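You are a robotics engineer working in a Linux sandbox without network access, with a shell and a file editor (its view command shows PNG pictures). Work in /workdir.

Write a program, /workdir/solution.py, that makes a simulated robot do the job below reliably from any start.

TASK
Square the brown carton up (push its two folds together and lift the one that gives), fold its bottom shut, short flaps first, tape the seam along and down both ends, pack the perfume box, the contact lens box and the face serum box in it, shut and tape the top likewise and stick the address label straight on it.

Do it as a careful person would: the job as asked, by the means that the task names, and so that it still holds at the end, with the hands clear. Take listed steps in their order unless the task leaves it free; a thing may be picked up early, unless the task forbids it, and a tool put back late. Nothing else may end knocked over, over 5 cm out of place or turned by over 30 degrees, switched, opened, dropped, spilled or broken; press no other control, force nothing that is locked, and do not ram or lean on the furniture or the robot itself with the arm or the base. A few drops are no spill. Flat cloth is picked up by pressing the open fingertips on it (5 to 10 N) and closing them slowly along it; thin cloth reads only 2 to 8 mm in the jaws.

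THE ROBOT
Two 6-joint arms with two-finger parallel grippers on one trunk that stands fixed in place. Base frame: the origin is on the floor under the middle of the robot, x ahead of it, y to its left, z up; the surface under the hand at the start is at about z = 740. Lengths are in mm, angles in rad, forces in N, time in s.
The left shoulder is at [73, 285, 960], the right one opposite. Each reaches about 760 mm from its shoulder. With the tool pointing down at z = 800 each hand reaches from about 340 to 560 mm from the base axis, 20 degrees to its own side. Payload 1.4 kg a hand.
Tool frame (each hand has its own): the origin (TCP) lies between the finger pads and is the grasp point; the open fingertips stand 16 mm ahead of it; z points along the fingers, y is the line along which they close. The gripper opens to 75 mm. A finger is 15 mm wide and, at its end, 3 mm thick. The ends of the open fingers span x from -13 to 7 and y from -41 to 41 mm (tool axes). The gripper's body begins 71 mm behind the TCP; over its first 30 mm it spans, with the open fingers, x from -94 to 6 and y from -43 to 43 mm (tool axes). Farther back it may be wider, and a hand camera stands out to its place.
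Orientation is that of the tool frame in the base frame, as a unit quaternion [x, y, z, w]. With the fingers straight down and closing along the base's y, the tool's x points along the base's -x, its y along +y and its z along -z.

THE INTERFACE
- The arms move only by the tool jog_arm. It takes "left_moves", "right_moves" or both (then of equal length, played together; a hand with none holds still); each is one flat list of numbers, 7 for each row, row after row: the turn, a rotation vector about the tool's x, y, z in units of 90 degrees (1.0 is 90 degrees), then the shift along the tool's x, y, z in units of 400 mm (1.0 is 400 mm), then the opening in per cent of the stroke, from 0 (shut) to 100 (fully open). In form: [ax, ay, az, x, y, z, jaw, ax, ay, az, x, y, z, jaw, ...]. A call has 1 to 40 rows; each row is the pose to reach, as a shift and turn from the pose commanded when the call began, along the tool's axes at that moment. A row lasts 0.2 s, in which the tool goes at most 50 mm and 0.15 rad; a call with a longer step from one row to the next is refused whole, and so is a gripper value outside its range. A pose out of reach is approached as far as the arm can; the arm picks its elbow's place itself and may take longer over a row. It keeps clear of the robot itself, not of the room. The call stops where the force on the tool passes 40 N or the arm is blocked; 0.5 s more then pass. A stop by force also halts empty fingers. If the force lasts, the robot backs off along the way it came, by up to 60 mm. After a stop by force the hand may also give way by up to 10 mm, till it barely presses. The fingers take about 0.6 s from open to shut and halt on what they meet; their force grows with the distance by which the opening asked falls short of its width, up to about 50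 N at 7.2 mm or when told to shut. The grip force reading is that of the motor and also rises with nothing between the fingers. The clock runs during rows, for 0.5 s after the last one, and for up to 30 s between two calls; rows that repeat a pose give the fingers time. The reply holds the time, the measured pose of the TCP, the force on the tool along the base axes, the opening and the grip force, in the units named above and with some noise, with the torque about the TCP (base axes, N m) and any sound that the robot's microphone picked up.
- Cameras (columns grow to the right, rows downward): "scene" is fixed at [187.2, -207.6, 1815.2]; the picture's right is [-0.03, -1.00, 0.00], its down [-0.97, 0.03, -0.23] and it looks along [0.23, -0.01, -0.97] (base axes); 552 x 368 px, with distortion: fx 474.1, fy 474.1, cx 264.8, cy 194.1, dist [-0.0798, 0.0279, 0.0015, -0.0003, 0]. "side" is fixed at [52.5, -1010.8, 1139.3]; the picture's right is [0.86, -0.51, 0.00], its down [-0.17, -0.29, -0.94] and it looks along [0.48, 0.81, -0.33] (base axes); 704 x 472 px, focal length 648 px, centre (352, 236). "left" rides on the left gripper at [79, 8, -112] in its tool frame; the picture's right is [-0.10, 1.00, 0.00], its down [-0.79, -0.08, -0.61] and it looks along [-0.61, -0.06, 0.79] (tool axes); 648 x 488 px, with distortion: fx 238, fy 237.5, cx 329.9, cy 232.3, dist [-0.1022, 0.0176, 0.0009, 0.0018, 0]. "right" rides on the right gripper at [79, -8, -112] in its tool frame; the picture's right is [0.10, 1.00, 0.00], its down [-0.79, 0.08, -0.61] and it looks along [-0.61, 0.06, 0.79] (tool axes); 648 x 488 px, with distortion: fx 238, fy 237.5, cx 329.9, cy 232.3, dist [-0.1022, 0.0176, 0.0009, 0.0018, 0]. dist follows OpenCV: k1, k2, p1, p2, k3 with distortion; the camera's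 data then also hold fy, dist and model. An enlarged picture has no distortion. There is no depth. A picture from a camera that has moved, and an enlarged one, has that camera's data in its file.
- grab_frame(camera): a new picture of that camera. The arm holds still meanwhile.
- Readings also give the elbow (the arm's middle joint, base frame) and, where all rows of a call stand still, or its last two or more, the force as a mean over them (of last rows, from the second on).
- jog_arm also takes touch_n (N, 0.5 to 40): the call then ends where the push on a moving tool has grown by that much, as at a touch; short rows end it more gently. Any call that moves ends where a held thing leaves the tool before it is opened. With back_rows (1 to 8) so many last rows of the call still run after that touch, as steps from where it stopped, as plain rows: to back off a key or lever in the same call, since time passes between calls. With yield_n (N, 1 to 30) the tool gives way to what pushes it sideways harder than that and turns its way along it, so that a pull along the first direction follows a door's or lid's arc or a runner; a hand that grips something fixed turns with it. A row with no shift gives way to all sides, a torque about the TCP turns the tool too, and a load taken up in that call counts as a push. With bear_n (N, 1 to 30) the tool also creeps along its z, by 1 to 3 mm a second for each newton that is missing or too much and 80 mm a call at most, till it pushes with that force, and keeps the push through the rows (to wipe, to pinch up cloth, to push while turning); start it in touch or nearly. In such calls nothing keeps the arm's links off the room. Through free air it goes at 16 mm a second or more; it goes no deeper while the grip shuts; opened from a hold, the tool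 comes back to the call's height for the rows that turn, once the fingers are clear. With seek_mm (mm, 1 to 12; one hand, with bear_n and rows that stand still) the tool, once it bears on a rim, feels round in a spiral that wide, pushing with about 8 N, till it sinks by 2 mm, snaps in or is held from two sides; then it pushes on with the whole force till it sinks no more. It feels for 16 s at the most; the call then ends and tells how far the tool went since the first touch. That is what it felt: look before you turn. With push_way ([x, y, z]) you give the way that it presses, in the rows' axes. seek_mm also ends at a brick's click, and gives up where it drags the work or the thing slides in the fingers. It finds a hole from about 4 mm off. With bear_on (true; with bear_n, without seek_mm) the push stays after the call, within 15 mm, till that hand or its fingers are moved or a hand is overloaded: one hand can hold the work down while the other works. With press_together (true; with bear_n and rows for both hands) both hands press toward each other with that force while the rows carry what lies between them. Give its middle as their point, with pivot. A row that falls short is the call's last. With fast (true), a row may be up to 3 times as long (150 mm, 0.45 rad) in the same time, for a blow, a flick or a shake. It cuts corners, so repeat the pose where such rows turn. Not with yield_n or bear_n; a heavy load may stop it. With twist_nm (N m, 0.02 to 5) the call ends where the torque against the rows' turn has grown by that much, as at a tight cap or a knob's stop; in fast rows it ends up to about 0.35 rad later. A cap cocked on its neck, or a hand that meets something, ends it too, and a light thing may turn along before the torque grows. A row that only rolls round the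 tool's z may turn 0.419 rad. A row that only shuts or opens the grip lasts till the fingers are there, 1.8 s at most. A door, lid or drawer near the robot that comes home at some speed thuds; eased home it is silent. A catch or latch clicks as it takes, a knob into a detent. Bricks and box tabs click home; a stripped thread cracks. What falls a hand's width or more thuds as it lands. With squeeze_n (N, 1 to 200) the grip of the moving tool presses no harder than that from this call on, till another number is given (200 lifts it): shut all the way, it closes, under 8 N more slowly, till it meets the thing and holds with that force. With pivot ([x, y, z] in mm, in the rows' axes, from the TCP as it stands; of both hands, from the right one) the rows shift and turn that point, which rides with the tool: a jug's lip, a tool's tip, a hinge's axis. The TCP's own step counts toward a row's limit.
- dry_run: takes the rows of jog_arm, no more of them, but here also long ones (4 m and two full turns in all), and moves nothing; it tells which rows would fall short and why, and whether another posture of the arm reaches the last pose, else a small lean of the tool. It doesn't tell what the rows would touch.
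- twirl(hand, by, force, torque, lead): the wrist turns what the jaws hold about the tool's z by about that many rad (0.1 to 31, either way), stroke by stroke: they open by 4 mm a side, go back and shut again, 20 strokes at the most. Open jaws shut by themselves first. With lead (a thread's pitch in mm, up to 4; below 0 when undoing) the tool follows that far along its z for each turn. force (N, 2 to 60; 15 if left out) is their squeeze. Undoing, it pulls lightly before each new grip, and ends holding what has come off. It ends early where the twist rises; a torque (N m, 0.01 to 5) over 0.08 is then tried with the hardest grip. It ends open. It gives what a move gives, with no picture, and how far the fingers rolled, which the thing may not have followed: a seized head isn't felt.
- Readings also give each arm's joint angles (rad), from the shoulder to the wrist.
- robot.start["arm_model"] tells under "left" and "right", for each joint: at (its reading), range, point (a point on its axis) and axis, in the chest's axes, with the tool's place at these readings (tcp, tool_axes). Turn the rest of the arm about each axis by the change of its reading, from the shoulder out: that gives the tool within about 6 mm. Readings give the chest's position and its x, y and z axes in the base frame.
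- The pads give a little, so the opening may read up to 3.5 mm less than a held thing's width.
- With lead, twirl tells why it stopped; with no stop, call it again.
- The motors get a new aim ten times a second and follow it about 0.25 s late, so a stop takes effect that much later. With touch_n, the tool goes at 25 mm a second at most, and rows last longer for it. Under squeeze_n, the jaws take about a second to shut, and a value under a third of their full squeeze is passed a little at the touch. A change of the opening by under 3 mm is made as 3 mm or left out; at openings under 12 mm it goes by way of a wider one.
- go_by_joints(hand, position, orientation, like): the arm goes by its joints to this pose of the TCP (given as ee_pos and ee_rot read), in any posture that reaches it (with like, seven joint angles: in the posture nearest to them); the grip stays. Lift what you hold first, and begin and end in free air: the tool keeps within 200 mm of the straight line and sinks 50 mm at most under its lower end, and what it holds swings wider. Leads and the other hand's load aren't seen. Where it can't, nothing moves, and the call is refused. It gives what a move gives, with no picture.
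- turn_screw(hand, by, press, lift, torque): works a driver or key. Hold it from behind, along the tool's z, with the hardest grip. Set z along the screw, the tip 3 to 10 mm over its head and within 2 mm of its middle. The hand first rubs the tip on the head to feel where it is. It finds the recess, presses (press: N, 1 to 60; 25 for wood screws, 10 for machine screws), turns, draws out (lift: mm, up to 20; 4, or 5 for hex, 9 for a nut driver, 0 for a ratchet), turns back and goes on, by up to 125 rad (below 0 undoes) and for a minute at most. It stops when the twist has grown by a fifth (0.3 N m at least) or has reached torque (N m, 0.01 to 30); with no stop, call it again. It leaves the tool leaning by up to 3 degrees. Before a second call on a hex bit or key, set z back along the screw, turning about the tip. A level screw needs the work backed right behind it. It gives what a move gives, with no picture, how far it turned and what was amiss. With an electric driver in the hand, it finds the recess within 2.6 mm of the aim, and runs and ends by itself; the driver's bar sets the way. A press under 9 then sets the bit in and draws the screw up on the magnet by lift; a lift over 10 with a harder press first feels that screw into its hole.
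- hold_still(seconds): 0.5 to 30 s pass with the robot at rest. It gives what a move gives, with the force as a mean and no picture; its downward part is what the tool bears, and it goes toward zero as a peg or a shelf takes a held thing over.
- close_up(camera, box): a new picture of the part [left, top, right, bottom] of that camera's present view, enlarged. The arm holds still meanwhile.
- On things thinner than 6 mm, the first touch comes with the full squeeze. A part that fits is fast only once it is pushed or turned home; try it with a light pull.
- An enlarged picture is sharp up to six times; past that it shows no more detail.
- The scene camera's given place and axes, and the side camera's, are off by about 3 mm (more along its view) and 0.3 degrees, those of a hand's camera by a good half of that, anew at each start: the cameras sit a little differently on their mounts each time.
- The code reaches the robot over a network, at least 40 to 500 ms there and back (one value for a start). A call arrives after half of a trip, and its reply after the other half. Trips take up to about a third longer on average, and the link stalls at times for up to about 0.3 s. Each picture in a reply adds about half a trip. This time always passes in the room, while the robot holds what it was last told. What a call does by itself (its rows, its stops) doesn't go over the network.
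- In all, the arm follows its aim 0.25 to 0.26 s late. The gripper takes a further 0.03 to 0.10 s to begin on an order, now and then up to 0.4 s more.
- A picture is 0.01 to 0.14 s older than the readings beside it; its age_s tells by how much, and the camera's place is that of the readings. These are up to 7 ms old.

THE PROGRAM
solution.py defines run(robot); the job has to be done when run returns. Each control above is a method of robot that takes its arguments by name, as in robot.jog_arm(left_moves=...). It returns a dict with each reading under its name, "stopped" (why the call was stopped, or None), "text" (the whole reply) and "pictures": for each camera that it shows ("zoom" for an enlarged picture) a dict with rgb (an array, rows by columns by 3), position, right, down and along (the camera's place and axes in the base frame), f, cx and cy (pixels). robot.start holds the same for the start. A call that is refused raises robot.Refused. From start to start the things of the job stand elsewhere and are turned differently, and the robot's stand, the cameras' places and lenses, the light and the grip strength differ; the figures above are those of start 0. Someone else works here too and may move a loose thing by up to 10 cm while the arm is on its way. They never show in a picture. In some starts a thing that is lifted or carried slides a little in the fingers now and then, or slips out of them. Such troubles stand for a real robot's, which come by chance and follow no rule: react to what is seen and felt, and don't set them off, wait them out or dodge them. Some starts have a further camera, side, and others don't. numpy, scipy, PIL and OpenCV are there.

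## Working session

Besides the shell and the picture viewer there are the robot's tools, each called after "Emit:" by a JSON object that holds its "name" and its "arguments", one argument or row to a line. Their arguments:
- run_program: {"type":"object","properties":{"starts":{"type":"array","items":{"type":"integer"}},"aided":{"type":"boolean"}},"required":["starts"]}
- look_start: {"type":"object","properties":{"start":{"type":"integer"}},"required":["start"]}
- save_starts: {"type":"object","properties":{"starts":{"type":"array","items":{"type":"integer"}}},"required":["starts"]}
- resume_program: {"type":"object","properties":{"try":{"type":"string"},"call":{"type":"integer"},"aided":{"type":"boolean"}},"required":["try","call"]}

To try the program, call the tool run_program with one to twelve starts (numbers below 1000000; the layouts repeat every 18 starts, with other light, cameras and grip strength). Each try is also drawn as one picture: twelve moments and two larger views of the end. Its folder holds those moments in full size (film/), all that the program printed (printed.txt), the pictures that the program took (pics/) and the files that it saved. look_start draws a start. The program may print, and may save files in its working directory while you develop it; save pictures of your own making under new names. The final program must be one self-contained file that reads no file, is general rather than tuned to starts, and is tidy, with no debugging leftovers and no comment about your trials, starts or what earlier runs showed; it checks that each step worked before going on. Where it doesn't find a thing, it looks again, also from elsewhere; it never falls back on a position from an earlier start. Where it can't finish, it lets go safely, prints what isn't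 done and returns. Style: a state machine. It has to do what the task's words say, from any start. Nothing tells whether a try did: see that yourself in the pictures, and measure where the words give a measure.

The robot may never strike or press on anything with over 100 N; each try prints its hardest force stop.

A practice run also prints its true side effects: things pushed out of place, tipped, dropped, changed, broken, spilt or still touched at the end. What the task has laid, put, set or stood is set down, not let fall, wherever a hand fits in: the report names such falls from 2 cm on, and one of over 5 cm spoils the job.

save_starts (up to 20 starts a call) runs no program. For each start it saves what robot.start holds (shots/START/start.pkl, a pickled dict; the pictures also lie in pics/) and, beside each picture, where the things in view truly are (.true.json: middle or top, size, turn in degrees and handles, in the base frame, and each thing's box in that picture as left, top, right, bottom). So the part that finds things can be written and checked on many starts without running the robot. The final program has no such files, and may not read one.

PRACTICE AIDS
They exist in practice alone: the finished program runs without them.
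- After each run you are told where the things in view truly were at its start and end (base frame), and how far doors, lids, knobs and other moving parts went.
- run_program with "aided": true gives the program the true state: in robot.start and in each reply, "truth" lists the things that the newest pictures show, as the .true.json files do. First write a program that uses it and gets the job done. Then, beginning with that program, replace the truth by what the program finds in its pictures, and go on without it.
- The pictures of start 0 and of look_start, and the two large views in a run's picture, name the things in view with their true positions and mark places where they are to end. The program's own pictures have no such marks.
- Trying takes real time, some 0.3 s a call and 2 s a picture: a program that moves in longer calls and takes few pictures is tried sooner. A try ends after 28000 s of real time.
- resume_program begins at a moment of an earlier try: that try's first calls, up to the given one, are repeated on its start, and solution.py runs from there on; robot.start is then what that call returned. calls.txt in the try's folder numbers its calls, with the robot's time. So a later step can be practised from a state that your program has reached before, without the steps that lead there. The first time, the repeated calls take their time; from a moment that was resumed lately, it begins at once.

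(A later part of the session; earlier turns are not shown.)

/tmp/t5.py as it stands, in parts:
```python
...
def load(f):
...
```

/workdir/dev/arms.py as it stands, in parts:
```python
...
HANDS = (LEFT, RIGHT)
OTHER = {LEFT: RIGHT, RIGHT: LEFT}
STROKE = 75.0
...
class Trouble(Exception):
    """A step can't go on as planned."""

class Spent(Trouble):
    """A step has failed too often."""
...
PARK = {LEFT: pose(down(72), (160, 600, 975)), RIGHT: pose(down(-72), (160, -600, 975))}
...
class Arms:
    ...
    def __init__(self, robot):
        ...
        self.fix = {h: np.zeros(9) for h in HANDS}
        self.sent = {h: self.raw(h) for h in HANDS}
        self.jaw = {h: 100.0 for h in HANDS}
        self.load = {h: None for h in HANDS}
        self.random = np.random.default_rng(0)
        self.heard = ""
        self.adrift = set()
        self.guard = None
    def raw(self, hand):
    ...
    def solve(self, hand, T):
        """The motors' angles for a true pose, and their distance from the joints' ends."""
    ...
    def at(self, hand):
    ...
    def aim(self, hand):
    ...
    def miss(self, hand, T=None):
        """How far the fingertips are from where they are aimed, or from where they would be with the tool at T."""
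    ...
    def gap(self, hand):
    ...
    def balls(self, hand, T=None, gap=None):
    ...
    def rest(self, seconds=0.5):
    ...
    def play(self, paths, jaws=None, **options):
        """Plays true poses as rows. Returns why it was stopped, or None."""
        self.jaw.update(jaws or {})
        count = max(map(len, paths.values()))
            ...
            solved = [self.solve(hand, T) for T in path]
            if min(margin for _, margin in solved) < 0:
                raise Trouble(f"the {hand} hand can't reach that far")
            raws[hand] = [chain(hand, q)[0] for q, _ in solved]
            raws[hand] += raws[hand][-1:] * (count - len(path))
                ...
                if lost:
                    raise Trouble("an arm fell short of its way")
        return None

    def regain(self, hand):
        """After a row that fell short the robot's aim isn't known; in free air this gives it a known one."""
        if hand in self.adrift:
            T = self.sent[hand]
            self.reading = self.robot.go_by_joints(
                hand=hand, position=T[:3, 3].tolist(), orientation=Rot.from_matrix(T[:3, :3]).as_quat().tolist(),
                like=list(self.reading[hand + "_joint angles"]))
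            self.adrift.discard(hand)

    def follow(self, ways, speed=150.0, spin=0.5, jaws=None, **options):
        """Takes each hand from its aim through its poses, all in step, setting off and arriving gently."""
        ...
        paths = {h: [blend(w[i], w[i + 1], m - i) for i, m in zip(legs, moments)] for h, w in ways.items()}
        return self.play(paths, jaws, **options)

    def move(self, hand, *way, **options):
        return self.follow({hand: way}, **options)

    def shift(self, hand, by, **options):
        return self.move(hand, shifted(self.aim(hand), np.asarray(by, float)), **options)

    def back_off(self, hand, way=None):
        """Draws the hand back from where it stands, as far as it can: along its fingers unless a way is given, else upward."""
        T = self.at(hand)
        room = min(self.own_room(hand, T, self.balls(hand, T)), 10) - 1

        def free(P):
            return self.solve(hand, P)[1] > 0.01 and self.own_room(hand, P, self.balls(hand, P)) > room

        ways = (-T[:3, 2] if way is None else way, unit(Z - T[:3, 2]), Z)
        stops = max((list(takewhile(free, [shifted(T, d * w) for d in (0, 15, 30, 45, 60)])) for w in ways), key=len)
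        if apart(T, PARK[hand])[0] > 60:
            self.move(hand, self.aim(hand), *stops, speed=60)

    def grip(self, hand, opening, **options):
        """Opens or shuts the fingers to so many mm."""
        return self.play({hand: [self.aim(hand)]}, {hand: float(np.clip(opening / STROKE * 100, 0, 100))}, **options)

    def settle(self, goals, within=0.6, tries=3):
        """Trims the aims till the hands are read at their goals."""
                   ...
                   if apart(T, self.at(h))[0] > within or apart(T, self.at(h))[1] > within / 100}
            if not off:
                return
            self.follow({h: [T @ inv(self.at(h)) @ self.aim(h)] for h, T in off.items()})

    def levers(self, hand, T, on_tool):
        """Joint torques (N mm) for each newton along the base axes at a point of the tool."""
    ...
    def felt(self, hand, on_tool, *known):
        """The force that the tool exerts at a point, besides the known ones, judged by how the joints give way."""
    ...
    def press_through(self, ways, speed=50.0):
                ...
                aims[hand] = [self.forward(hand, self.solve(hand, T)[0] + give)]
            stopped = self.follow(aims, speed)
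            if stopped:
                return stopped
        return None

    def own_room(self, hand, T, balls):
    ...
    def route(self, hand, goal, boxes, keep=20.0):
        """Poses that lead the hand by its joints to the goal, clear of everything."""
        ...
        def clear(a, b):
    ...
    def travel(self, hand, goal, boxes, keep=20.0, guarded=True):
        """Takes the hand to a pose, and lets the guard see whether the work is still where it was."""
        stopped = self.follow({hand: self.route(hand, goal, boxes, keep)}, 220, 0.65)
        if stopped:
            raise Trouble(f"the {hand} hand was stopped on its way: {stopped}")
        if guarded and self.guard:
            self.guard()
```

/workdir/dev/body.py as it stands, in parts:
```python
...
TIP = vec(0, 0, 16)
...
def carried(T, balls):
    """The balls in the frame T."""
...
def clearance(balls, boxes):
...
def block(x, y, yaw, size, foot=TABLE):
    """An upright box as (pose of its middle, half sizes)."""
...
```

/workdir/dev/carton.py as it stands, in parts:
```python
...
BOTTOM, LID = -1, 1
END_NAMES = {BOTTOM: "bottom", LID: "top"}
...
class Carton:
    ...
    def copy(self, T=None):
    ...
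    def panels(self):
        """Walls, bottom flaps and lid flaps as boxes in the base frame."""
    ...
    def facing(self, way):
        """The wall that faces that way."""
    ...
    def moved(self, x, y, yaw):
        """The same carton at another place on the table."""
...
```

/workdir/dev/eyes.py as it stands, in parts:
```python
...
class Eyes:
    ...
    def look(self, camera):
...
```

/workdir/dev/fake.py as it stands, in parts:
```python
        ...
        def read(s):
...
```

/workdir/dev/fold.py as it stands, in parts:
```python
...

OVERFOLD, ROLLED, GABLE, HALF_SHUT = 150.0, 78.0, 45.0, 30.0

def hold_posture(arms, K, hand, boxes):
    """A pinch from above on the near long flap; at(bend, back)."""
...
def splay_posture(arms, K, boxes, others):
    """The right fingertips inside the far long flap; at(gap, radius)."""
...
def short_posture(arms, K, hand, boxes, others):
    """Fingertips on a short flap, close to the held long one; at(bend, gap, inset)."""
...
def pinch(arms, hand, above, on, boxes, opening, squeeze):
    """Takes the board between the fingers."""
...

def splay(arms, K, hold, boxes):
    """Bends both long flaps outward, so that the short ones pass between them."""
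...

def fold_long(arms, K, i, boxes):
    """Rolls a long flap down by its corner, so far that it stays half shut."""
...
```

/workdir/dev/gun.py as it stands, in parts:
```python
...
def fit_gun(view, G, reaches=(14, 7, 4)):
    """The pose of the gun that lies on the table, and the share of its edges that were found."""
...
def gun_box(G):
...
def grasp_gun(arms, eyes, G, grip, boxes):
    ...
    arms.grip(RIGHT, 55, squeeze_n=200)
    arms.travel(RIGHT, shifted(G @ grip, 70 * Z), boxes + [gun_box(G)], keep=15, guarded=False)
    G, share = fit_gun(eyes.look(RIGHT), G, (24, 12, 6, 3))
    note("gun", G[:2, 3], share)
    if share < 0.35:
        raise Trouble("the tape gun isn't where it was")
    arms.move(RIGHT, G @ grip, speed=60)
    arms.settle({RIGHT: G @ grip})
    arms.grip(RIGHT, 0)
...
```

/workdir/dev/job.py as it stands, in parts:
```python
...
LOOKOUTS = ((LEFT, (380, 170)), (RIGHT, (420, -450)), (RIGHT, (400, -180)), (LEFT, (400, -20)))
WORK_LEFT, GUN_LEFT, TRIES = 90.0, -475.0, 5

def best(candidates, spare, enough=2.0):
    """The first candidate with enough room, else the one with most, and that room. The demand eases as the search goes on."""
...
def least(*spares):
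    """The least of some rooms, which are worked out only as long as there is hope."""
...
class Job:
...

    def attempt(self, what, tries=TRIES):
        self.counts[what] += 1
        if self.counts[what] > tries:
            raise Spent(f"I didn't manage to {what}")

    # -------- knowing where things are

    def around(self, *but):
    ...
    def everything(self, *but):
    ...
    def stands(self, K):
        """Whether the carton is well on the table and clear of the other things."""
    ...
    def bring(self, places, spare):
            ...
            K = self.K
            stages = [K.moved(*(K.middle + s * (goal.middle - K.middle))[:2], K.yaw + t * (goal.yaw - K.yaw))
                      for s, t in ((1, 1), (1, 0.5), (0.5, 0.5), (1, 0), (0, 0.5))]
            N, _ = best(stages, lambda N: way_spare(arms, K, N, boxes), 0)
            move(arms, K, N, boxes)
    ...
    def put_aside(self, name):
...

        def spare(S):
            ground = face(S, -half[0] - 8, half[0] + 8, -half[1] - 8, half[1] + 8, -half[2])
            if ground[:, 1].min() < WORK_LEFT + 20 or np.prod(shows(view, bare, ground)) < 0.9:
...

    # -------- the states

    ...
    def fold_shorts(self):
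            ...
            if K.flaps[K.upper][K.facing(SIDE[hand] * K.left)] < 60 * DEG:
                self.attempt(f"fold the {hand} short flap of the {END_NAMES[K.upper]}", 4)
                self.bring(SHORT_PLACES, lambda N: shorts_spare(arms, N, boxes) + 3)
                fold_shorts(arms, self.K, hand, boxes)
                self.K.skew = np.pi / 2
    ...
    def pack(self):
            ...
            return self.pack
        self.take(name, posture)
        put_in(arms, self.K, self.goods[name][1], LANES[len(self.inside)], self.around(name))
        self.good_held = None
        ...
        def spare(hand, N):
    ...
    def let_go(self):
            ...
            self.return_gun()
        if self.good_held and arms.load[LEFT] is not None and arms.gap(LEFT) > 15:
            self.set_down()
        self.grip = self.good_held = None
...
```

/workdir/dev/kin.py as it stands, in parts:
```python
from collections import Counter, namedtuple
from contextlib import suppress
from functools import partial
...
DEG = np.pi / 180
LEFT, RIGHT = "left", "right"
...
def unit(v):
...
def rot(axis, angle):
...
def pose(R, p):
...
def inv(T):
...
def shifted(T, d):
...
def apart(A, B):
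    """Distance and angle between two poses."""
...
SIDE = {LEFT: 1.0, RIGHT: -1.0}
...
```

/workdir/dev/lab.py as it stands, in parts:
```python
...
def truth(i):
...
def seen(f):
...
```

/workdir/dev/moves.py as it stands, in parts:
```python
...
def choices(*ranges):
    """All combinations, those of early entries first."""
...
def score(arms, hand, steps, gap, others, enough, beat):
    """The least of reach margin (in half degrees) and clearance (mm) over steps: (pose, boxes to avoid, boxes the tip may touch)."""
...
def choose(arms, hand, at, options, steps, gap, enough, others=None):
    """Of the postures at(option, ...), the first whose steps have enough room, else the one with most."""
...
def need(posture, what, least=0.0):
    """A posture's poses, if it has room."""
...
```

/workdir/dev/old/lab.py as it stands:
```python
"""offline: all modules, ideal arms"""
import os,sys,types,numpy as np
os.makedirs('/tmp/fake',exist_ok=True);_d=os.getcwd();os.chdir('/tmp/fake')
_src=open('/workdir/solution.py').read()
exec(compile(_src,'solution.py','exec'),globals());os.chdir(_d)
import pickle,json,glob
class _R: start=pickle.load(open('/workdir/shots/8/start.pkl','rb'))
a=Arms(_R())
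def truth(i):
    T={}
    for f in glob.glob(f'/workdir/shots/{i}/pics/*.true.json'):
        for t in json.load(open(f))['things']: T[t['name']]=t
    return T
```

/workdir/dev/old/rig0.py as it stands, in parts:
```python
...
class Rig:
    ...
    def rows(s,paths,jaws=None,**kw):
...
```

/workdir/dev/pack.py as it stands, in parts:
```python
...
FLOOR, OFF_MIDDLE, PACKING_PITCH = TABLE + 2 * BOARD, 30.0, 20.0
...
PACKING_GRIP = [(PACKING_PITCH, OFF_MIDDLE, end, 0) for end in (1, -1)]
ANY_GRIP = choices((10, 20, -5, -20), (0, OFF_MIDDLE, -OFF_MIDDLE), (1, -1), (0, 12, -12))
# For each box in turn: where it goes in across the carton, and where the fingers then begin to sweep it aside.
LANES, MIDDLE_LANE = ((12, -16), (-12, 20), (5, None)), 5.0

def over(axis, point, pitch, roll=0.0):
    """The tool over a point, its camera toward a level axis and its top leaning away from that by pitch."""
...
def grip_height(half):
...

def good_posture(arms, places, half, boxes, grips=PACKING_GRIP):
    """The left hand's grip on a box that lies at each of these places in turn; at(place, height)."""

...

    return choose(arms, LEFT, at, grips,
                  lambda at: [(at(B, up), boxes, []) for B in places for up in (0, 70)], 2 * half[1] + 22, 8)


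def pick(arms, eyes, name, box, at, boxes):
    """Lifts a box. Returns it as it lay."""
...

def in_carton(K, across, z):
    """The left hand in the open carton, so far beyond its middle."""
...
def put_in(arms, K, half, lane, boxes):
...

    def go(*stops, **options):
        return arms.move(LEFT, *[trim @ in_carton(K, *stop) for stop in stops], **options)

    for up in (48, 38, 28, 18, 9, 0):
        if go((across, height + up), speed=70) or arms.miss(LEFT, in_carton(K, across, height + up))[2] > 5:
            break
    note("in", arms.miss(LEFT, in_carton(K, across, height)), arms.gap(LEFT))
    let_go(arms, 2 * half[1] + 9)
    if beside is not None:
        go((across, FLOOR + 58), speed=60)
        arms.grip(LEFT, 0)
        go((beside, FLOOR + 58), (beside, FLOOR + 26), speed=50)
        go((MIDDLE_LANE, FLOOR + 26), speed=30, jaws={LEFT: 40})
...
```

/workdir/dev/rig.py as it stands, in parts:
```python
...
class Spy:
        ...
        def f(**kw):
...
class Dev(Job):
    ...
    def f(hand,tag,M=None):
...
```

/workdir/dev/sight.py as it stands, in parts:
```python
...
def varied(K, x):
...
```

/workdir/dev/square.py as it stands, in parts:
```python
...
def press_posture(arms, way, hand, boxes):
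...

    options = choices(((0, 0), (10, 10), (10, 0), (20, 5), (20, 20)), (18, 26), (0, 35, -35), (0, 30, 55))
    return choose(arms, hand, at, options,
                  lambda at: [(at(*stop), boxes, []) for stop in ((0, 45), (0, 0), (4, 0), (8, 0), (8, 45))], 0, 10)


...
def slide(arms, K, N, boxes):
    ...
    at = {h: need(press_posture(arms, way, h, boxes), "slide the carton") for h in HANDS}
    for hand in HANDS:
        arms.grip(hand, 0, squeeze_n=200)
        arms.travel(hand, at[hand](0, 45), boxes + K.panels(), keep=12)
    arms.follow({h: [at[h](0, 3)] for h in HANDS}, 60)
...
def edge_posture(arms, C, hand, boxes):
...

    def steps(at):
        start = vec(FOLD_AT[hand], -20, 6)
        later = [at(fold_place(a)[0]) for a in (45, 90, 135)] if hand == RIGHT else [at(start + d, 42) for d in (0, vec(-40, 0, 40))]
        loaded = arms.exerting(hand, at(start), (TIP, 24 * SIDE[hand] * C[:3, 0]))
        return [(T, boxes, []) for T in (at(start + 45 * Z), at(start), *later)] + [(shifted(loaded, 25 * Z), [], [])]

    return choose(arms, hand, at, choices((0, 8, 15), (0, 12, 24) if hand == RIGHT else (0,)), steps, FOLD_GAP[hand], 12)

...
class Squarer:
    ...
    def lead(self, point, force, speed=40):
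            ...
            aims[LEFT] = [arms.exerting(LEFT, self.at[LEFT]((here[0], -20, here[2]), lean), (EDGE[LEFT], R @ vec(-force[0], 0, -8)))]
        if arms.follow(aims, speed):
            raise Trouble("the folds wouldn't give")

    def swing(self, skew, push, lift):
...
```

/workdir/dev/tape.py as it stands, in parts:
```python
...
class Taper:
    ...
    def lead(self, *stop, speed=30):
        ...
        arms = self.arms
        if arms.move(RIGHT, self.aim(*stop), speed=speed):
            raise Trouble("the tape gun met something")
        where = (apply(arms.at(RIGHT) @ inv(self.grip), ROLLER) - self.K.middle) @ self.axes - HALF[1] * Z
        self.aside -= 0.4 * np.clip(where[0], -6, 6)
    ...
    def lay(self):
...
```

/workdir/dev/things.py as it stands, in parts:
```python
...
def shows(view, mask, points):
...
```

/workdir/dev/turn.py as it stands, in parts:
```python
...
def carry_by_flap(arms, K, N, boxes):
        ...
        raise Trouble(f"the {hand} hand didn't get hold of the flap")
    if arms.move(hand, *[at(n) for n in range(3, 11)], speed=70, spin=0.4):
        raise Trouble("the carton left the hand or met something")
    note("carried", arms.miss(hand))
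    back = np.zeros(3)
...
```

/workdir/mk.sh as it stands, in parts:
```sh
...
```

View /tmp/a.png

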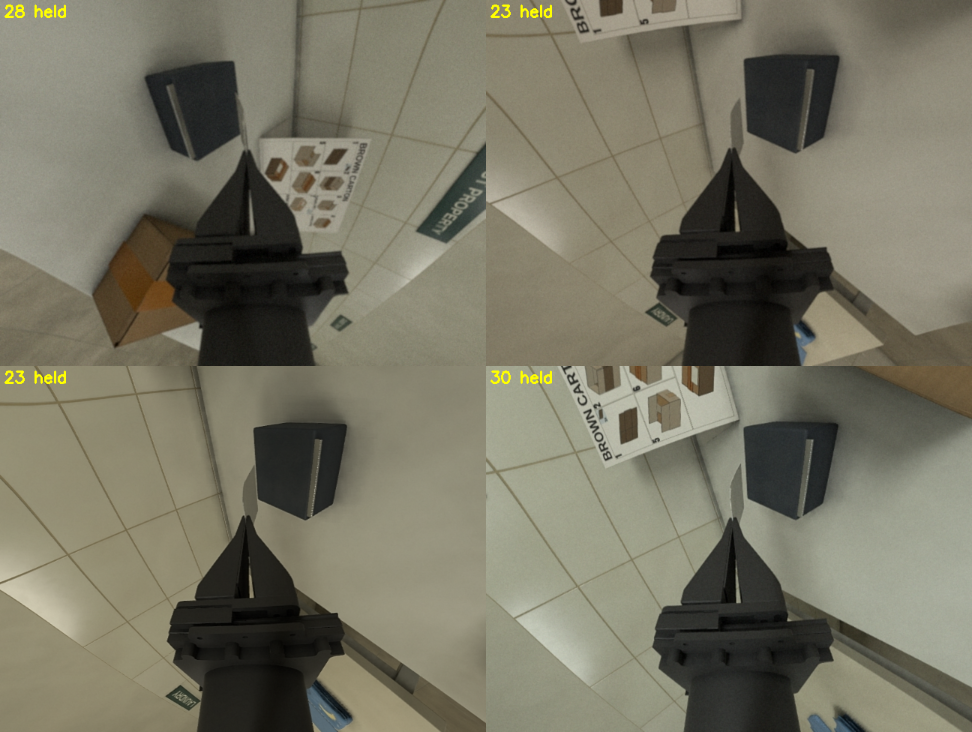

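```bash
cd /workdir; cp -r dev /tmp/dev_before_ctx; cat > /tmp/e.py <<'EOF'
from sub import *
sub('kin','from contextlib import suppress','from contextlib import contextmanager, suppress')
sub('arms','''class Spent(Trouble):''','''class Stopped(Trouble):
    """The robot has ended a move early."""


class Spent(Trouble):''',
'''        """Plays true poses as rows. Returns why it was stopped, or None."""
''','''        """Plays true poses as rows."""
''',
'''            if min(margin for _, margin in solved) < 0:
                raise Trouble(f"the {hand} hand can't reach that far")
            raws''','''            if min(margin for _, margin in solved) < min(0, self.solve(hand, self.aim(hand))[1] - 0.01):
                raise Trouble(f"the {hand} hand can't reach that far")
            raws''',
'''                self.sent = {h: self.raw(h) for h in HANDS}
                return self.reading["stopped"]
''','''                self.sent = {h: self.raw(h) for h in HANDS}
                self.adrift.clear()
                why = self.reading["stopped"]
                self.load.update({h: None for h in HANDS if "left the tool" in why and f"({h} hand)" in why})
                raise Stopped(why.split(";")[0])
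''',
'''                    raise Trouble("an arm fell short of its way")
        return None
''','''                    raise Trouble("an arm fell short of its way")
''',
'''        if hand in self.adrift:
            T = self.sent[hand]
            self.reading = self.robot.go_by_joints(
                hand=hand, position=T[:3, 3].tolist(), orientation=Rot.from_matrix(T[:3, :3]).as_quat().tolist(),
                like=list(self.reading[hand + "_joint angles"]))
            self.adrift.discard(hand)
''','''        for T in (self.sent[hand], self.raw(hand)):
            if hand in self.adrift:
                with suppress(self.robot.Refused):
                    self.reading = self.robot.go_by_joints(
                        hand=hand, position=T[:3, 3].tolist(), orientation=Rot.from_matrix(T[:3, :3]).as_quat().tolist(),
                        like=list(self.reading[hand + "_joint angles"]))
                    self.sent[hand] = T
                    self.adrift.discard(hand)
''',
'        return self.play(paths, jaws, **options)','        self.play(paths, jaws, **options)',
'        return self.follow({hand: way}, **options)','        self.follow({hand: way}, **options)',
'''        return self.move(hand, shifted(self.aim(hand), np.asarray(by, float)), **options)
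''','''        self.move(hand, shifted(self.aim(hand), np.asarray(by, float)), **options)

    def lower(self, hand, poses, speed=70.0):
        """Takes the hand down pose by pose. Tells whether it got there, or has come to bear on something and gone no farther."""
        free = self.miss(hand)[2]
        for T in poses:
            self.move(hand, T, speed=speed)
            if self.miss(hand)[2] > free + 6:
                return False
        return True
''',
'''        if apart(T, PARK[hand])[0] > 60:
            self.move(hand, self.aim(hand), *stops, speed=60)
''','''        if apart(T, PARK[hand])[0] > 60:
            with suppress(Trouble):
                self.move(hand, self.aim(hand), *stops, speed=60)
''',
'        return self.play({hand: [self.aim(hand)]}','        self.play({hand: [self.aim(hand)]}',
'''            if not off:
                return
''','''            if not off:
                return
            if max(np.linalg.norm(self.miss(h)) for h in off) > 20:
                raise Trouble("a hand is held up by something")
''',
'''            stopped = self.follow(aims, speed)
            if stopped:
                return stopped
        return None
''','''            self.follow(aims, speed)
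''',
'''        stopped = self.follow({hand: self.route(hand, goal, boxes, keep)}, 220, 0.65)
        if stopped:
            raise Trouble(f"the {hand} hand was stopped on its way: {stopped}")
''','''        self.regain(hand)
        self.follow({hand: self.route(hand, goal, boxes, keep)}, 220, 0.65)
        self.regain(hand)
''')
sub('job','''        for hand in HANDS:
            arms.regain(hand)
''','')
sub('square','''        if arms.follow(aims, speed):
            raise Trouble("the folds wouldn't give")
''','''        arms.follow(aims, speed)
''',
'''    options = choices(((0, 0), (10, 10), (10, 0), (20, 5), (20, 20)), (18, 26), (0, 35, -35), (0, 30, 55))
    return choose(arms, hand, at, options,
                  lambda at: [(at(*stop), boxes, []) for stop in ((0, 45), (0, 0), (4, 0), (8, 0), (8, 45))], 0, 10)
''','''    def steps(at):
        pulling = [shifted(at(n), 15 * unit((at(n) - at(n - 3))[:3, 3] + 1e-6)) for n in (4, 8)]
        return [(at(*stop), boxes, []) for stop in ((0, 45), (0, 0), (4, 0), (8, 0), (8, 45))] + [(T, [], []) for T in pulling]

    options = choices(((0, 0), (10, 10), (10, 0), (20, 5), (20, 20)), (18, 26), (0, 35, -35), (0, 30, 55))
    return choose(arms, hand, at, options, steps, 0, 10)
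''')
sub('tape','''        if arms.move(RIGHT, self.aim(*stop), speed=speed):
            raise Trouble("the tape gun met something")
''','''        arms.move(RIGHT, self.aim(*stop), speed=speed)
''')
sub('turn','''    if arms.move(hand, *[at(n) for n in range(3, 11)], speed=70, spin=0.4):
        raise Trouble("the carton left the hand or met something")
''','''    arms.move(hand, *[at(n) for n in range(3, 11)], speed=70, spin=0.4)
''')
sub('gun','''    arms.travel(RIGHT, shifted(G @ grip, 70 * Z), boxes + [gun_box(G)], keep=15, guarded=False)
    G, share = fit_gun(eyes.look(RIGHT), G, (24, 12, 6, 3))
    note("gun", G[:2, 3], share)
    if share < 0.35:
        raise Trouble("the tape gun isn't where it was")
    arms.move(RIGHT, G @ grip, speed=60)
    arms.settle''','''    arms.travel(RIGHT, shifted(G @ grip, 70 * Z), boxes + [gun_box(G)], keep=15, guarded=False)
    for heights in ((48, 36), (24, 12, 0)):
        G, share = fit_gun(eyes.look(RIGHT), G, (24, 12, 6, 3))
        note("gun", G[:2, 3], share)
        if share < 0.35 or not arms.lower(RIGHT, [shifted(G @ grip, up * Z) for up in heights], 60):
            raise Trouble("the tape gun isn't where it was")
    arms.settle''')
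EOF
PYTHONPATH=. python3 /tmp/e.py; grep -h "left the tool" runs/083_start*/log.txt | head -2; grep -n "'stopped'\|\"stopped\"" -r dev/*.py | grep -v fake; grep -h "^!!.*stopped" runs/0[78]*/log.txt | head -3; grep -B8 -A3 "left the tool" runs/083_start47/log.txt | cut -c1-170 | head -40
```

```text
   TEXT[57] stopped in row 3 (left hand): the held thing left the tool; the commanded pose is now the measured one
   TEXT[607] stopped in row 8 (left hand): the held thing left the tool; the commanded pose is now the measured one
dev/arms.py:115:            if self.reading["stopped"]:
dev/arms.py:118:                why = self.reading["stopped"]
!! fold_longs the left hand was stopped on its way: stopped in row 8 (left hand): the held thing left the tool; the commanded pose is now the measured one ['see', 'see', 'park', 'travel'] 607
!! fold_longs the left hand was stopped on its way: stopped in row 8 (left hand): the held thing left the tool; the commanded pose is now the measured one ['see', 'see', 'park', 'travel'] 650
!! turn_over the left hand was stopped on its way: stopped in row 5 (left hand): the arm was blocked (forearm on the robot's body); the commanded pose is now the measured one ['carry', 'travel'] 488
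  . gripped 22.6
!! clear_table the fingers missed the perfume box ['put_aside', 'take', 'pick'] 79
  . TROUBLE clear_table the fingers missed the perfume box
  . flat [ 442.3 -177. ] 4.3 0.76
clear_table n=95 t=134 cpu=10
  . aside perfume box [330. 170.] 3.4
  . good perfume box [1.  5.1] [44. 23. 18.] 0.84
  . gripped 50.9
   TEXT[103] stopped in row 5 (left hand): the held thing left the tool; the commanded pose is now the measured one
!! clear_table the perfume box left the hand ['put_aside', 'take', 'pick'] 103
  . TROUBLE clear_table the perfume box left the hand
END 156.6 taping the bottom, packing the face serum box, packing the contact lens box, packing the perfume box, taping the top, the label, putting the tape gun back
```

```bash
cd /workdir; ./mk.sh; cat > /tmp/m.py <<'EOF'
exec(open('/workdir/dev/lab.py').read())
half=GOODS['perfume box'][1]/2
LEVEL=choices((10, 20, -5, -20,35,-35), (0, OFF_MIDDLE, -OFF_MIDDLE), (1, -1), (0,))
def gp(hand,B,grips):
    def at(option, B, up=0):
        pitch, off, end, roll = option
        point = B[:3, 3] + (grip_height(half) - half[2] + up) * Z
        return over(end * B[:3, 0], point + off * end * B[:3, 0], pitch, roll)
    return choose(a, hand, at, grips, lambda at: [(at(B, up), [], []) for up in (0, 70)], 2 * half[1] + 22, 3).spare
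for y in (350,250,150,50,-50,-150,-250,-350):
    row=[]
    for x in (215,240,270,330,400,460,520):
        s=''
        for yaw in (0,30,60,90,120,150):
            B=block(x,y,yaw*DEG+1e-9,2*half)[0]
            s+='L' if gp(LEFT,B,LEVEL)>=0 else 'r' if gp(RIGHT,B,LEVEL)>=0 else '.'
        row.append(s)
    print(y,*row)
for i in range(18):
    T=truth(i);print(i,[(n[0],*np.round(T[n]['centre'][:2]).astype(int).tolist(),round(T[n]['yaw'])) for n in GOODS if n in T])
EOF
OMP_NUM_THREADS=1 python3 /tmp/m.py; grep -h "aside\|!!" runs/083_start36/log.txt | cut -c1-150 | head
```

```text
350 LLL.LL LLLLLL LLLLLL LLLLLL LLLLLL LLLLLL LLLLLL
250 LLL.LL LLLLLL LLLLLL LLLLLL LLLLLL LLLLLL LLLLLL
150 LLL.LL LLLLLL LLLLLL LLLLLL LLLLLL LLLLLL LLLLLL
50 LLL.LL LLLLLL LLLLLL LLLLLL LLLLLL LLLLLL LLrLLL
-50 LLL.LL LLLLLL LLLLLL LLLLLL LLLLLL LLLLLL LrrLLL
-150 LLr.rr LLLLLr LLLLLL LrLLLL LrLLLL rrrLLL rrrrLL
-250 rrr.rr rrLLLr rrLLLr rrLLLL rrrrLr rrrrrr rrrrrr
-350 rrr.rr rrrrrr rrrrrr rrrrrr rrrrrr rrrrrr rrrrrr
0 [('f', 253, 154, -68), ('c', 225, -164, 95), ('p', 316, 31, -53)]
1 [('f', 490, 38, 33), ('c', 420, 220, 142), ('p', 381, 36, -178)]
2 [('f', 327, 208, 24), ('c', 491, 220, -151), ('p', 297, -29, -116)]
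3 [('f', 590, 282, 6), ('c', 400, 319, -66), ('p', 467, 170, 47)]
4 [('f', 350, 230, 111), ('c', 376, 371, 158), ('p', 291, 92, -92)]
5 [('f', 328, 189, -17), ('c', 523, 156, 92), ('p', 390, 8, -28)]
6 [('f', 423, 293, -72), ('c', 422, 24, 85), ('p', 325, 132, -164)]
7 [('f', 404, 296, -89), ('c', 488, 273, 177), ('p', 387, 112, 179)]
8 [('f', 526, 264, -100), ('c', 272, 184, 95), ('p', 357, 194, 119)]
9 [('f', 498, 141, -77), ('c', 308, 148, 18), ('p', 392, 32, -9)]
10 [('f', 448, 312, 167), ('c', 336, 159, -84), ('p', 240, 118, 168)]
11 [('f', 294, 295, 16), ('c', 464, 203, -175), ('p', 399, 2, -91)]
12 [('f', 523, 157, -99), ('c', 351, 127, -99), ('p', 496, 4, 176)]
13 [('f', 423, 329, -43), ('c', 262, 260, -52), ('p', 283, 91, 157)]
14 [('f', 264, 29, -47), ('c', 380, 244, -25), ('p', 389, 73, -172)]
15 [('f', 272, 127, -149), ('c', 436, 280, -6), ('p', 371, 71, -76)]
16 [('f', 486, 309, -114), ('c', 348, 194, -10), ('p', 370, 84, 8)]
17 [('f', 427, -47, 95), ('c', 344, 150, 179), ('p', 331, -109, 164)]
  . aside contact lens box [385. 170.] -2.3
!! clear_table no room to take the contact lens box ['put_aside', 'take', 'need'] 51
  . aside contact lens box [385. 170.] -2.3
!! clear_table no room to take the contact lens box ['put_aside', 'take', 'need'] 66
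  . aside contact lens box [385. 170.] -2.3
!! clear_table no room to take the contact lens box ['put_aside', 'take', 'need'] 81
  . aside contact lens box [385. 170.] -2.3
!! clear_table no room to take the contact lens box ['put_aside', 'take', 'need'] 94
  . aside contact lens box [385. 170.] -2.3
!! clear_table no room to take the contact lens box ['put_aside', 'take', 'need'] 107
```

```bash
cd /workdir; cat > /tmp/e.py <<'EOF'
from sub import *
sub('pack','''ANY_GRIP = choices((10, 20, -5, -20), (0, OFF_MIDDLE, -OFF_MIDDLE), (1, -1), (0, 12, -12))
''','''LEVEL_GRIP, ROLLED_GRIP = (choices((10, 20, -5, -20, 35, -35), (0, OFF_MIDDLE, -OFF_MIDDLE), (1, -1), rolls) for rolls in ((0,), (9, -9)))
''','LANES, MIDDLE_LANE = ((12, -16), (-12, 20), (5, None)), 5.0','LANES, MIDDLE_LANE = ((12, -16), (-12, 20), (1, None)), 5.0',
'''def good_posture(arms, places, half, boxes, grips=PACKING_GRIP):
    """The left hand's grip on a box''','''def good_posture(arms, places, half, boxes, hand=LEFT, grips=PACKING_GRIP):
    """A grip on a box''','''    return choose(arms, LEFT, at, grips,
                  lambda at: [(at(B, up), boxes, []) for B in places for up in (0, 70)], 2 * half[1] + 22, 8)
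''','''    return choose(arms, hand, at, grips, lambda at: [(at(B, up), boxes, []) for B in places for up in (0, 70)], 2 * half[1] + 22, 8)
''')
between('pack','def pick(','def in_carton(','''def pick(arms, eyes, hand, name, box, at, boxes):
    """Closes in on a box, keeping it in view, and lifts it. Returns it as it lay."""
    B, half = box
    arms.grip(hand, min(2 * half[1] + 24, STROKE), squeeze_n=200)
    arms.travel(hand, at(B, 70), boxes + [box], keep=15, guarded=False)
    for heights in ((34,), (17, 8, 0), ()):
        (seen, half), share = fit_good(eyes.look(hand), name, (B, half))
        note("good", name, seen[:2, 3] - B[:2, 3], half, share)
        if share < 0.4 or apart(seen, B)[0] > 20 or not arms.lower(hand, [at(seen, up) for up in heights]):
            raise Trouble(f"the {name} isn't where it was")
        B = seen if heights else B
    arms.settle({hand: at(B)}, tries=1)
    arms.grip(hand, 0, squeeze_n=8)
    note("gripped", arms.gap(hand))
    if abs(arms.gap(hand) - 2 * half[1] + 1) > 6:
        raise Trouble(f"the fingers missed the {name}")
    arms.load[hand] = carried(inv(B) @ at(B), np.array([(x, 0, 0, 23) for x in np.linspace(-1, 1, 4) * (half[0] - 18)]))
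    arms.move(hand, at(B, 70), speed=70)
    return B, half


def release(arms, hand, opening):
    arms.grip(hand, opening, squeeze_n=200)
    arms.load[hand] = None


def set_aside(arms, hand, at, B, half, boxes):
    """Sets the held box down on the table at B."""
    arms.travel(hand, at(B, 70), boxes, keep=15, guarded=False)
    arms.settle({hand: at(B, 70)}, tries=1)
    arms.lower(hand, [shifted(arms.aim(hand), -down * Z) for down in (40, 60, 70)], 50)
    release(arms, hand, 2 * half[1] + 20)
    arms.shift(hand, 70 * Z, speed=80)


''')
between('pack','    def go(*stops','    if beside is not None','''    def go(*stops, **options):
        arms.move(LEFT, *[trim @ in_carton(K, *stop) for stop in stops], **options)

    for aside in (0, -7, 7):
        go((across + aside, height + 60), speed=70)
        if arms.lower(LEFT, [trim @ in_carton(K, across + aside, height + up) for up in (45, 35, 25, 16, 8)]):
            go((across + aside, height), speed=70)
            break
    across += aside
    note("in", aside, arms.miss(LEFT, in_carton(K, across, height)), arms.gap(LEFT))
    release(arms, LEFT, 2 * half[1] + 9)
''')
between('job','        def spare(S):\n            ground','    # -------- the states','''        def spare(hand, grips, S):
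            ground = face(S, -half[0] - 8, half[0] + 8, -half[1] - 8, half[1] + 8, -half[2])
            if ground[:, 1].min() < WORK_LEFT + 20 or np.prod(shows(view, bare, ground)) < 0.9:
                return -np.inf
            return least(lambda: clearance(carried(inv(S), np.array([(x, 0, 0, half[1]) for x in along])), boxes) - 24,
                         lambda: good_posture(arms, [S], half, boxes).spare - 4,
                         lambda: good_posture(arms, [B, S], half, boxes, hand, grips).spare - 1)

        for grips, hand in product((LEVEL_GRIP, ROLLED_GRIP), HANDS):
            if good_posture(arms, [B], half, boxes, hand, grips).spare >= 0:
                S, room = best(spots, partial(spare, hand, grips))
                note("aside", name, hand, grips[0], S is not None and S[:2, 3], room)
                if room >= -1:
                    self.take(name, hand, good_posture(arms, [B, S], half, boxes, hand, grips))
                    self.goods[name] = S, half
                    return self.set_down()
        raise Trouble(f"no room to move the {name}")

    def take(self, name, hand, posture):
        at = need(posture, f"take the {name}")
        self.good_held = name, hand, at
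        self.goods[name] = pick(self.arms, self.eyes, hand, name, self.goods[name], at, self.everything(name))

    def set_down(self):
        name, hand, at = self.good_held
        set_aside(self.arms, hand, at, *self.goods[name], self.everything(name))
        self.good_held = None

''')
sub('job','self.take(name, posture)\n        put_in','self.take(name, LEFT, posture)\n        put_in',
'''        if self.good_held and arms.load[LEFT] is not None and arms.gap(LEFT) > 15:
''','''        if self.good_held and arms.load[self.good_held[1]] is not None and arms.gap(self.good_held[1]) > 15:
''')

# ---- short flaps
between('fold','def splay(arms','def fold_long(','''@contextmanager
def holding(arms, K, hand, boxes):
    """Holds the carton by its near long flap, bent a little outward, for as long as the other hand works."""
    end, near = K.upper, K.facing(-K.far)
    hold = need(hold_posture(arms, K, hand, boxes), "hold the carton")
    now = K.flaps[end][near] / DEG
    pinch(arms, hand, hold(now, 50), hold(now), boxes + K.panels(), 45, 30)
    arms.move(hand, hold(-5), speed=40)
    K.flaps[end][near] = -5 * DEG
    try:
        yield hold
    finally:
        arms.move(hand, hold(-2), speed=40)
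        arms.grip(hand, 40, squeeze_n=200)
        arms.move(hand, hold(-2, 50), speed=80)
        K.flaps[end][near] = -2 * DEG


def splay(arms, K, hold, boxes, more):
    """Bends both long flaps outward, the far one by some mm more than usual, so that the short ones pass between them."""
    at = need(splay_posture(arms, K, boxes, arms.balls(LEFT)), "bend the far flap outward")
    arms.grip(RIGHT, 0, squeeze_n=200)
    arms.travel(RIGHT, at(30, 95), boxes + K.panels(), keep=10, guarded=False)
    arms.move(RIGHT, at(15), at(0), speed=60)
    push = [shifted(at(0), d * K.far - d * d / 400 * Z) for d in np.linspace(20, more + (70 if K.upper == BOTTOM else 61), 4)]
    arms.follow({RIGHT: push, LEFT: [hold(b) for b in (-8, -11, -14, -17)]}, speed=50)
    note("splayed", arms.miss(RIGHT), arms.miss(LEFT))
    arms.follow({RIGHT: push[2::-1] + [at(15), at(30, 95)], LEFT: [hold(b) for b in (-14, -11, -8, -5)]}, speed=70)
    K.flaps[K.upper][K.facing(K.far)] = -2 * DEG


def fold_short(arms, K, hand, boxes):
    """Pushes a short flap well into the carton and keeps it there, so that it springs back to about level."""
    at = need(short_posture(arms, K, hand, boxes, arms.balls(OTHER[hand])), "fold a short flap")
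    i = K.facing(SIDE[hand] * K.left)
    now = min(K.flaps[K.upper][i] / DEG, 70)
    arms.grip(hand, 0, squeeze_n=200)
    arms.travel(hand, at(now, 30, 20), boxes + K.panels(), keep=10, guarded=False)
    bends = [now] + [bend for bend in (30, 45, 65, 90, 120, OVERFOLD) if bend > now + 5]
    for first, last in zip(bends, bends[1:]):
        arms.move(hand, *[at(b) for b in np.linspace(first, last, 3)], speed=50)
        note("short", last, arms.miss(hand) @ rot(Z, K.yaw * DEG), arms.felt(hand, TIP) @ rot(Z, K.yaw * DEG), np.linalg.norm(arms.felt(hand, TIP)))
        if np.linalg.norm(arms.felt(hand, TIP)) > JAMMED:
            arms.move(hand, *[at(b, 5) for b in np.linspace(last, now, 4)], at(now, 30, 20), speed=60)
            raise Trouble(f"the {hand} short flap has jammed")
    arms.rest(10)
    arms.move(hand, at(130), at(110), at(90), at(70), at(55, 25), speed=60)
    K.flaps[K.upper][i] = 87 * DEG


def fold_shorts(arms, K, hand, boxes, failures):
    """Folds the short flap on the hand's side. The long ones are splayed for the first, and again where one has jammed."""
    if hand == LEFT and failures:
        with holding(arms, K, LEFT, boxes) as hold:
            splay(arms, K, hold, boxes, 6 * failures)
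    with holding(arms, K, OTHER[hand], boxes) as hold:
        if hand == RIGHT:
            splay(arms, K, hold, boxes, 6 * failures)
        fold_short(arms, K, hand, boxes)


''')
sub('fold','OVERFOLD, ROLLED, GABLE, HALF_SHUT = 150.0, 78.0, 45.0, 30.0','OVERFOLD, ROLLED, GABLE, HALF_SHUT, JAMMED = 150.0, 78.0, 45.0, 30.0, 17.0')
sub('job','''                self.attempt(f"fold the {hand} short flap of the {END_NAMES[K.upper]}", 4)
''','''                failures = self.attempt(f"fold the {hand} short flap of the {END_NAMES[K.upper]}")
''','fold_shorts(arms, self.K, hand, boxes)','fold_shorts(arms, self.K, hand, boxes, failures)',
'''    def attempt(self, what, tries=TRIES):
        self.counts[what] += 1
        if self.counts[what] > tries:
            raise Spent(f"I didn't manage to {what}")
''','''    def attempt(self, what, tries=TRIES):
        """Counts a try, and tells how many went before it."""
        self.counts[what] += 1
        if self.counts[what] > tries:
            raise Spent(f"I didn't manage to {what}")
        return self.counts[what] - 1
''')
# ---- bring: dog-legs
between('job','            stages = [K.moved(','            N, _ = best(stages','''            stages = [K.moved(*(K.middle + (x, y, 0) * (goal.middle - K.middle))[:2], K.yaw + turn * (goal.yaw - K.yaw))
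                      for x, y, turn in STAGES]
            stages = stages[:1] + [N for N in stages[1:] if np.dot(apart(N.T, K.T), (1, 150)) > 25 and self.stands(N)]
''')
sub('job','WORK_LEFT, GUN_LEFT','''# Shares of the way in x, y and yaw, for taking the carton to a place in more than one go.
STAGES = (1, 1, 1), (1, 1, 0.5), (1, 1, 0), (0, 1, 1), (1, 0, 1), (0.5, 0.5, 0.5), (0, 1, 0), (1, 0, 0), (0, 0.5, 0), (0, 0, 0.5)
WORK_LEFT, GUN_LEFT''')
EOF
PYTHONPATH=. python3 /tmp/e.py; ./mk.sh; grep -h "  . short" runs/0{79,83}_start*/log.txt | python3 -c "
import sys,re,numpy as np,collections
D=collections.defaultdict(list)
for l in sys.stdin:
    v=[float(x) for x in re.findall(r'-?\d+\.?\d*',l[4:])];D[v[0]].append(round(float(np.linalg.norm(v[4:7])),1))
for k in D: print(k,sorted(D[k]))"
```

```text
45.0 [3.2, 3.9, 4.1, 4.6, 4.7, 5.0, 5.1, 5.2, 5.6, 6.0, 6.1, 6.1, 6.1, 6.1, 6.4, 6.9, 7.0, 7.0, 7.0, 7.1, 7.1, 7.4, 7.5, 7.9, 8.4, 8.6, 8.9, 9.2, 9.3, 9.5, 9.8, 9.9, 13.4, 18.2]
90.0 [3.0, 4.2, 4.5, 4.5, 4.8, 4.8, 5.0, 5.3, 5.4, 5.4, 5.5, 5.7, 5.7, 5.8, 6.1, 6.2, 6.3, 6.3, 6.7, 7.8, 8.0, 8.3, 8.6, 8.7, 9.0, 9.1, 9.5, 9.6, 10.4, 11.0, 11.5, 12.1, 13.9, 34.4]
150.0 [0.0, 3.8, 3.8, 3.9, 3.9, 3.9, 4.0, 4.2, 4.4, 4.4, 4.5, 4.5, 4.5, 4.5, 4.5, 4.6, 4.7, 4.8, 4.9, 5.0, 5.1, 5.3, 5.3, 5.4, 5.4, 5.4, 5.5, 5.8, 6.1, 6.1, 6.1, 6.7, 7.1, 7.8]
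```

```bash
cd /workdir; sed -i 's/45.0, 30.0, 17.0/45.0, 30.0, 16.0/' dev/fold.py; ./mk.sh; cat > /tmp/m.py <<'EOF'
exec(open('/workdir/dev/lab.py').read())
from multiprocessing import Pool
def one(f):
    S,K=seen(f)
    if K.lying: return None
    F=K.flaps[K.upper]/DEG;out=[]
    if F[0]>80 or F[2]>80: return None
    idx=(1,3) if max(F[0],F[2])<25 else (0,2)
    for i in idx:
        vals=[]
        for ang in ((87,0,20,40) if i%2 else (48,0,15)):
            M=K.copy();M.flaps[K.upper][i]=ang*DEG
            vals.append(max(S.score(varied(M,np.r_[0,0,0,0,np.eye(4)[i]*d])) for d in ((0,) if ang==87 else (-8,-4,0,4,8))))
        out.append((i,round(F[i]),round(vals[0]-max(vals[1:])),f[5:]))
    return out
fs=sorted(glob.glob('runs/083_start*/see*.pkl')+glob.glob('runs/079_start*/see*.pkl'))
with Pool(2) as p: R=[x for r in p.map(one,fs) if r for x in r]
for short in (1,0):
    for folded in (1,0):
        v=sorted((r[2],r[1],r[3]) for r in R if r[0]%2==short and (r[1]>(60 if short else 28))==folded)
        print('short' if short else 'long','folded' if folded else 'up',len(v),[x[0] for x in v[::max(1,len(v)//12)]],v[:5] if folded else v[-4:])
EOF
OMP_NUM_THREADS=1 python3 /tmp/m.py
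```

```text
short folded 75 [-4548, -2784, 370, 896, 1067, 1125, 1344, 1432, 1662, 1846, 1913, 2068, 2365] [(-4548, 87, '083_start42/see022.pkl'), (-4477, 87, '083_start42/see024.pkl'), (-3761, 87, '083_start42/see025.pkl'), (-3721, 87, '083_start42/see027.pkl'), (-3709, 87, '083_start42/see026.pkl')]
short up 111 [-7953, -6126, -5393, -4636, -4519, -3996, -3496, -2777, -2326, -1922, -1659, -1493, -308] [(-376, 0, '079_start3/see012.pkl'), (-308, 0, '079_start3/see015.pkl'), (-88, 0, '079_start3/see002.pkl'), (263, 1, '083_start53/see019.pkl')]
long folded 82 [-37, 1210, 1397, 1568, 1750, 1863, 1985, 2143, 2261, 2315, 2419, 2472, 2556, 2786] [(-37, 78, '083_start40/see015.pkl'), (456, 55, '083_start40/see015.pkl'), (569, 45, '083_start41/see009.pkl'), (667, 43, '083_start41/see010.pkl'), (804, 41, '083_start41/see022.pkl')]
long up 16 [-8347, -7695, -7321, -7186, -7018, -6521, -5571, -3893, -3784, -3481, -3465, -3395, -3204, -2441, -2131, -1372] [(-3204, -8, '083_start46/see017.pkl'), (-2441, -18, '083_start38/see008.pkl'), (-2131, -9, '083_start41/see021.pkl'), (-1372, -13, '083_start41/see009.pkl')]
```

```bash
cd /workdir; sed -i 's/^for short in (1,0):/print([(r[2],r[0],r[3][4:]) for r in sorted(R,key=lambda r:r[2]) if r[0]%2 and r[1]>60 and r[2]<600 and "t42" not in r[3]])\nfor short in ():/' /tmp/m.py; OMP_NUM_THREADS=1 python3 /tmp/m.py
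```

```text
[(48, 3, 'start43/see015.pkl'), (124, 3, 'start40/see008.pkl'), (161, 3, 'start43/see016.pkl'), (364, 3, 'start45/see007.pkl'), (370, 3, 'start43/see004.pkl'), (450, 1, 'start43/see016.pkl')]
```

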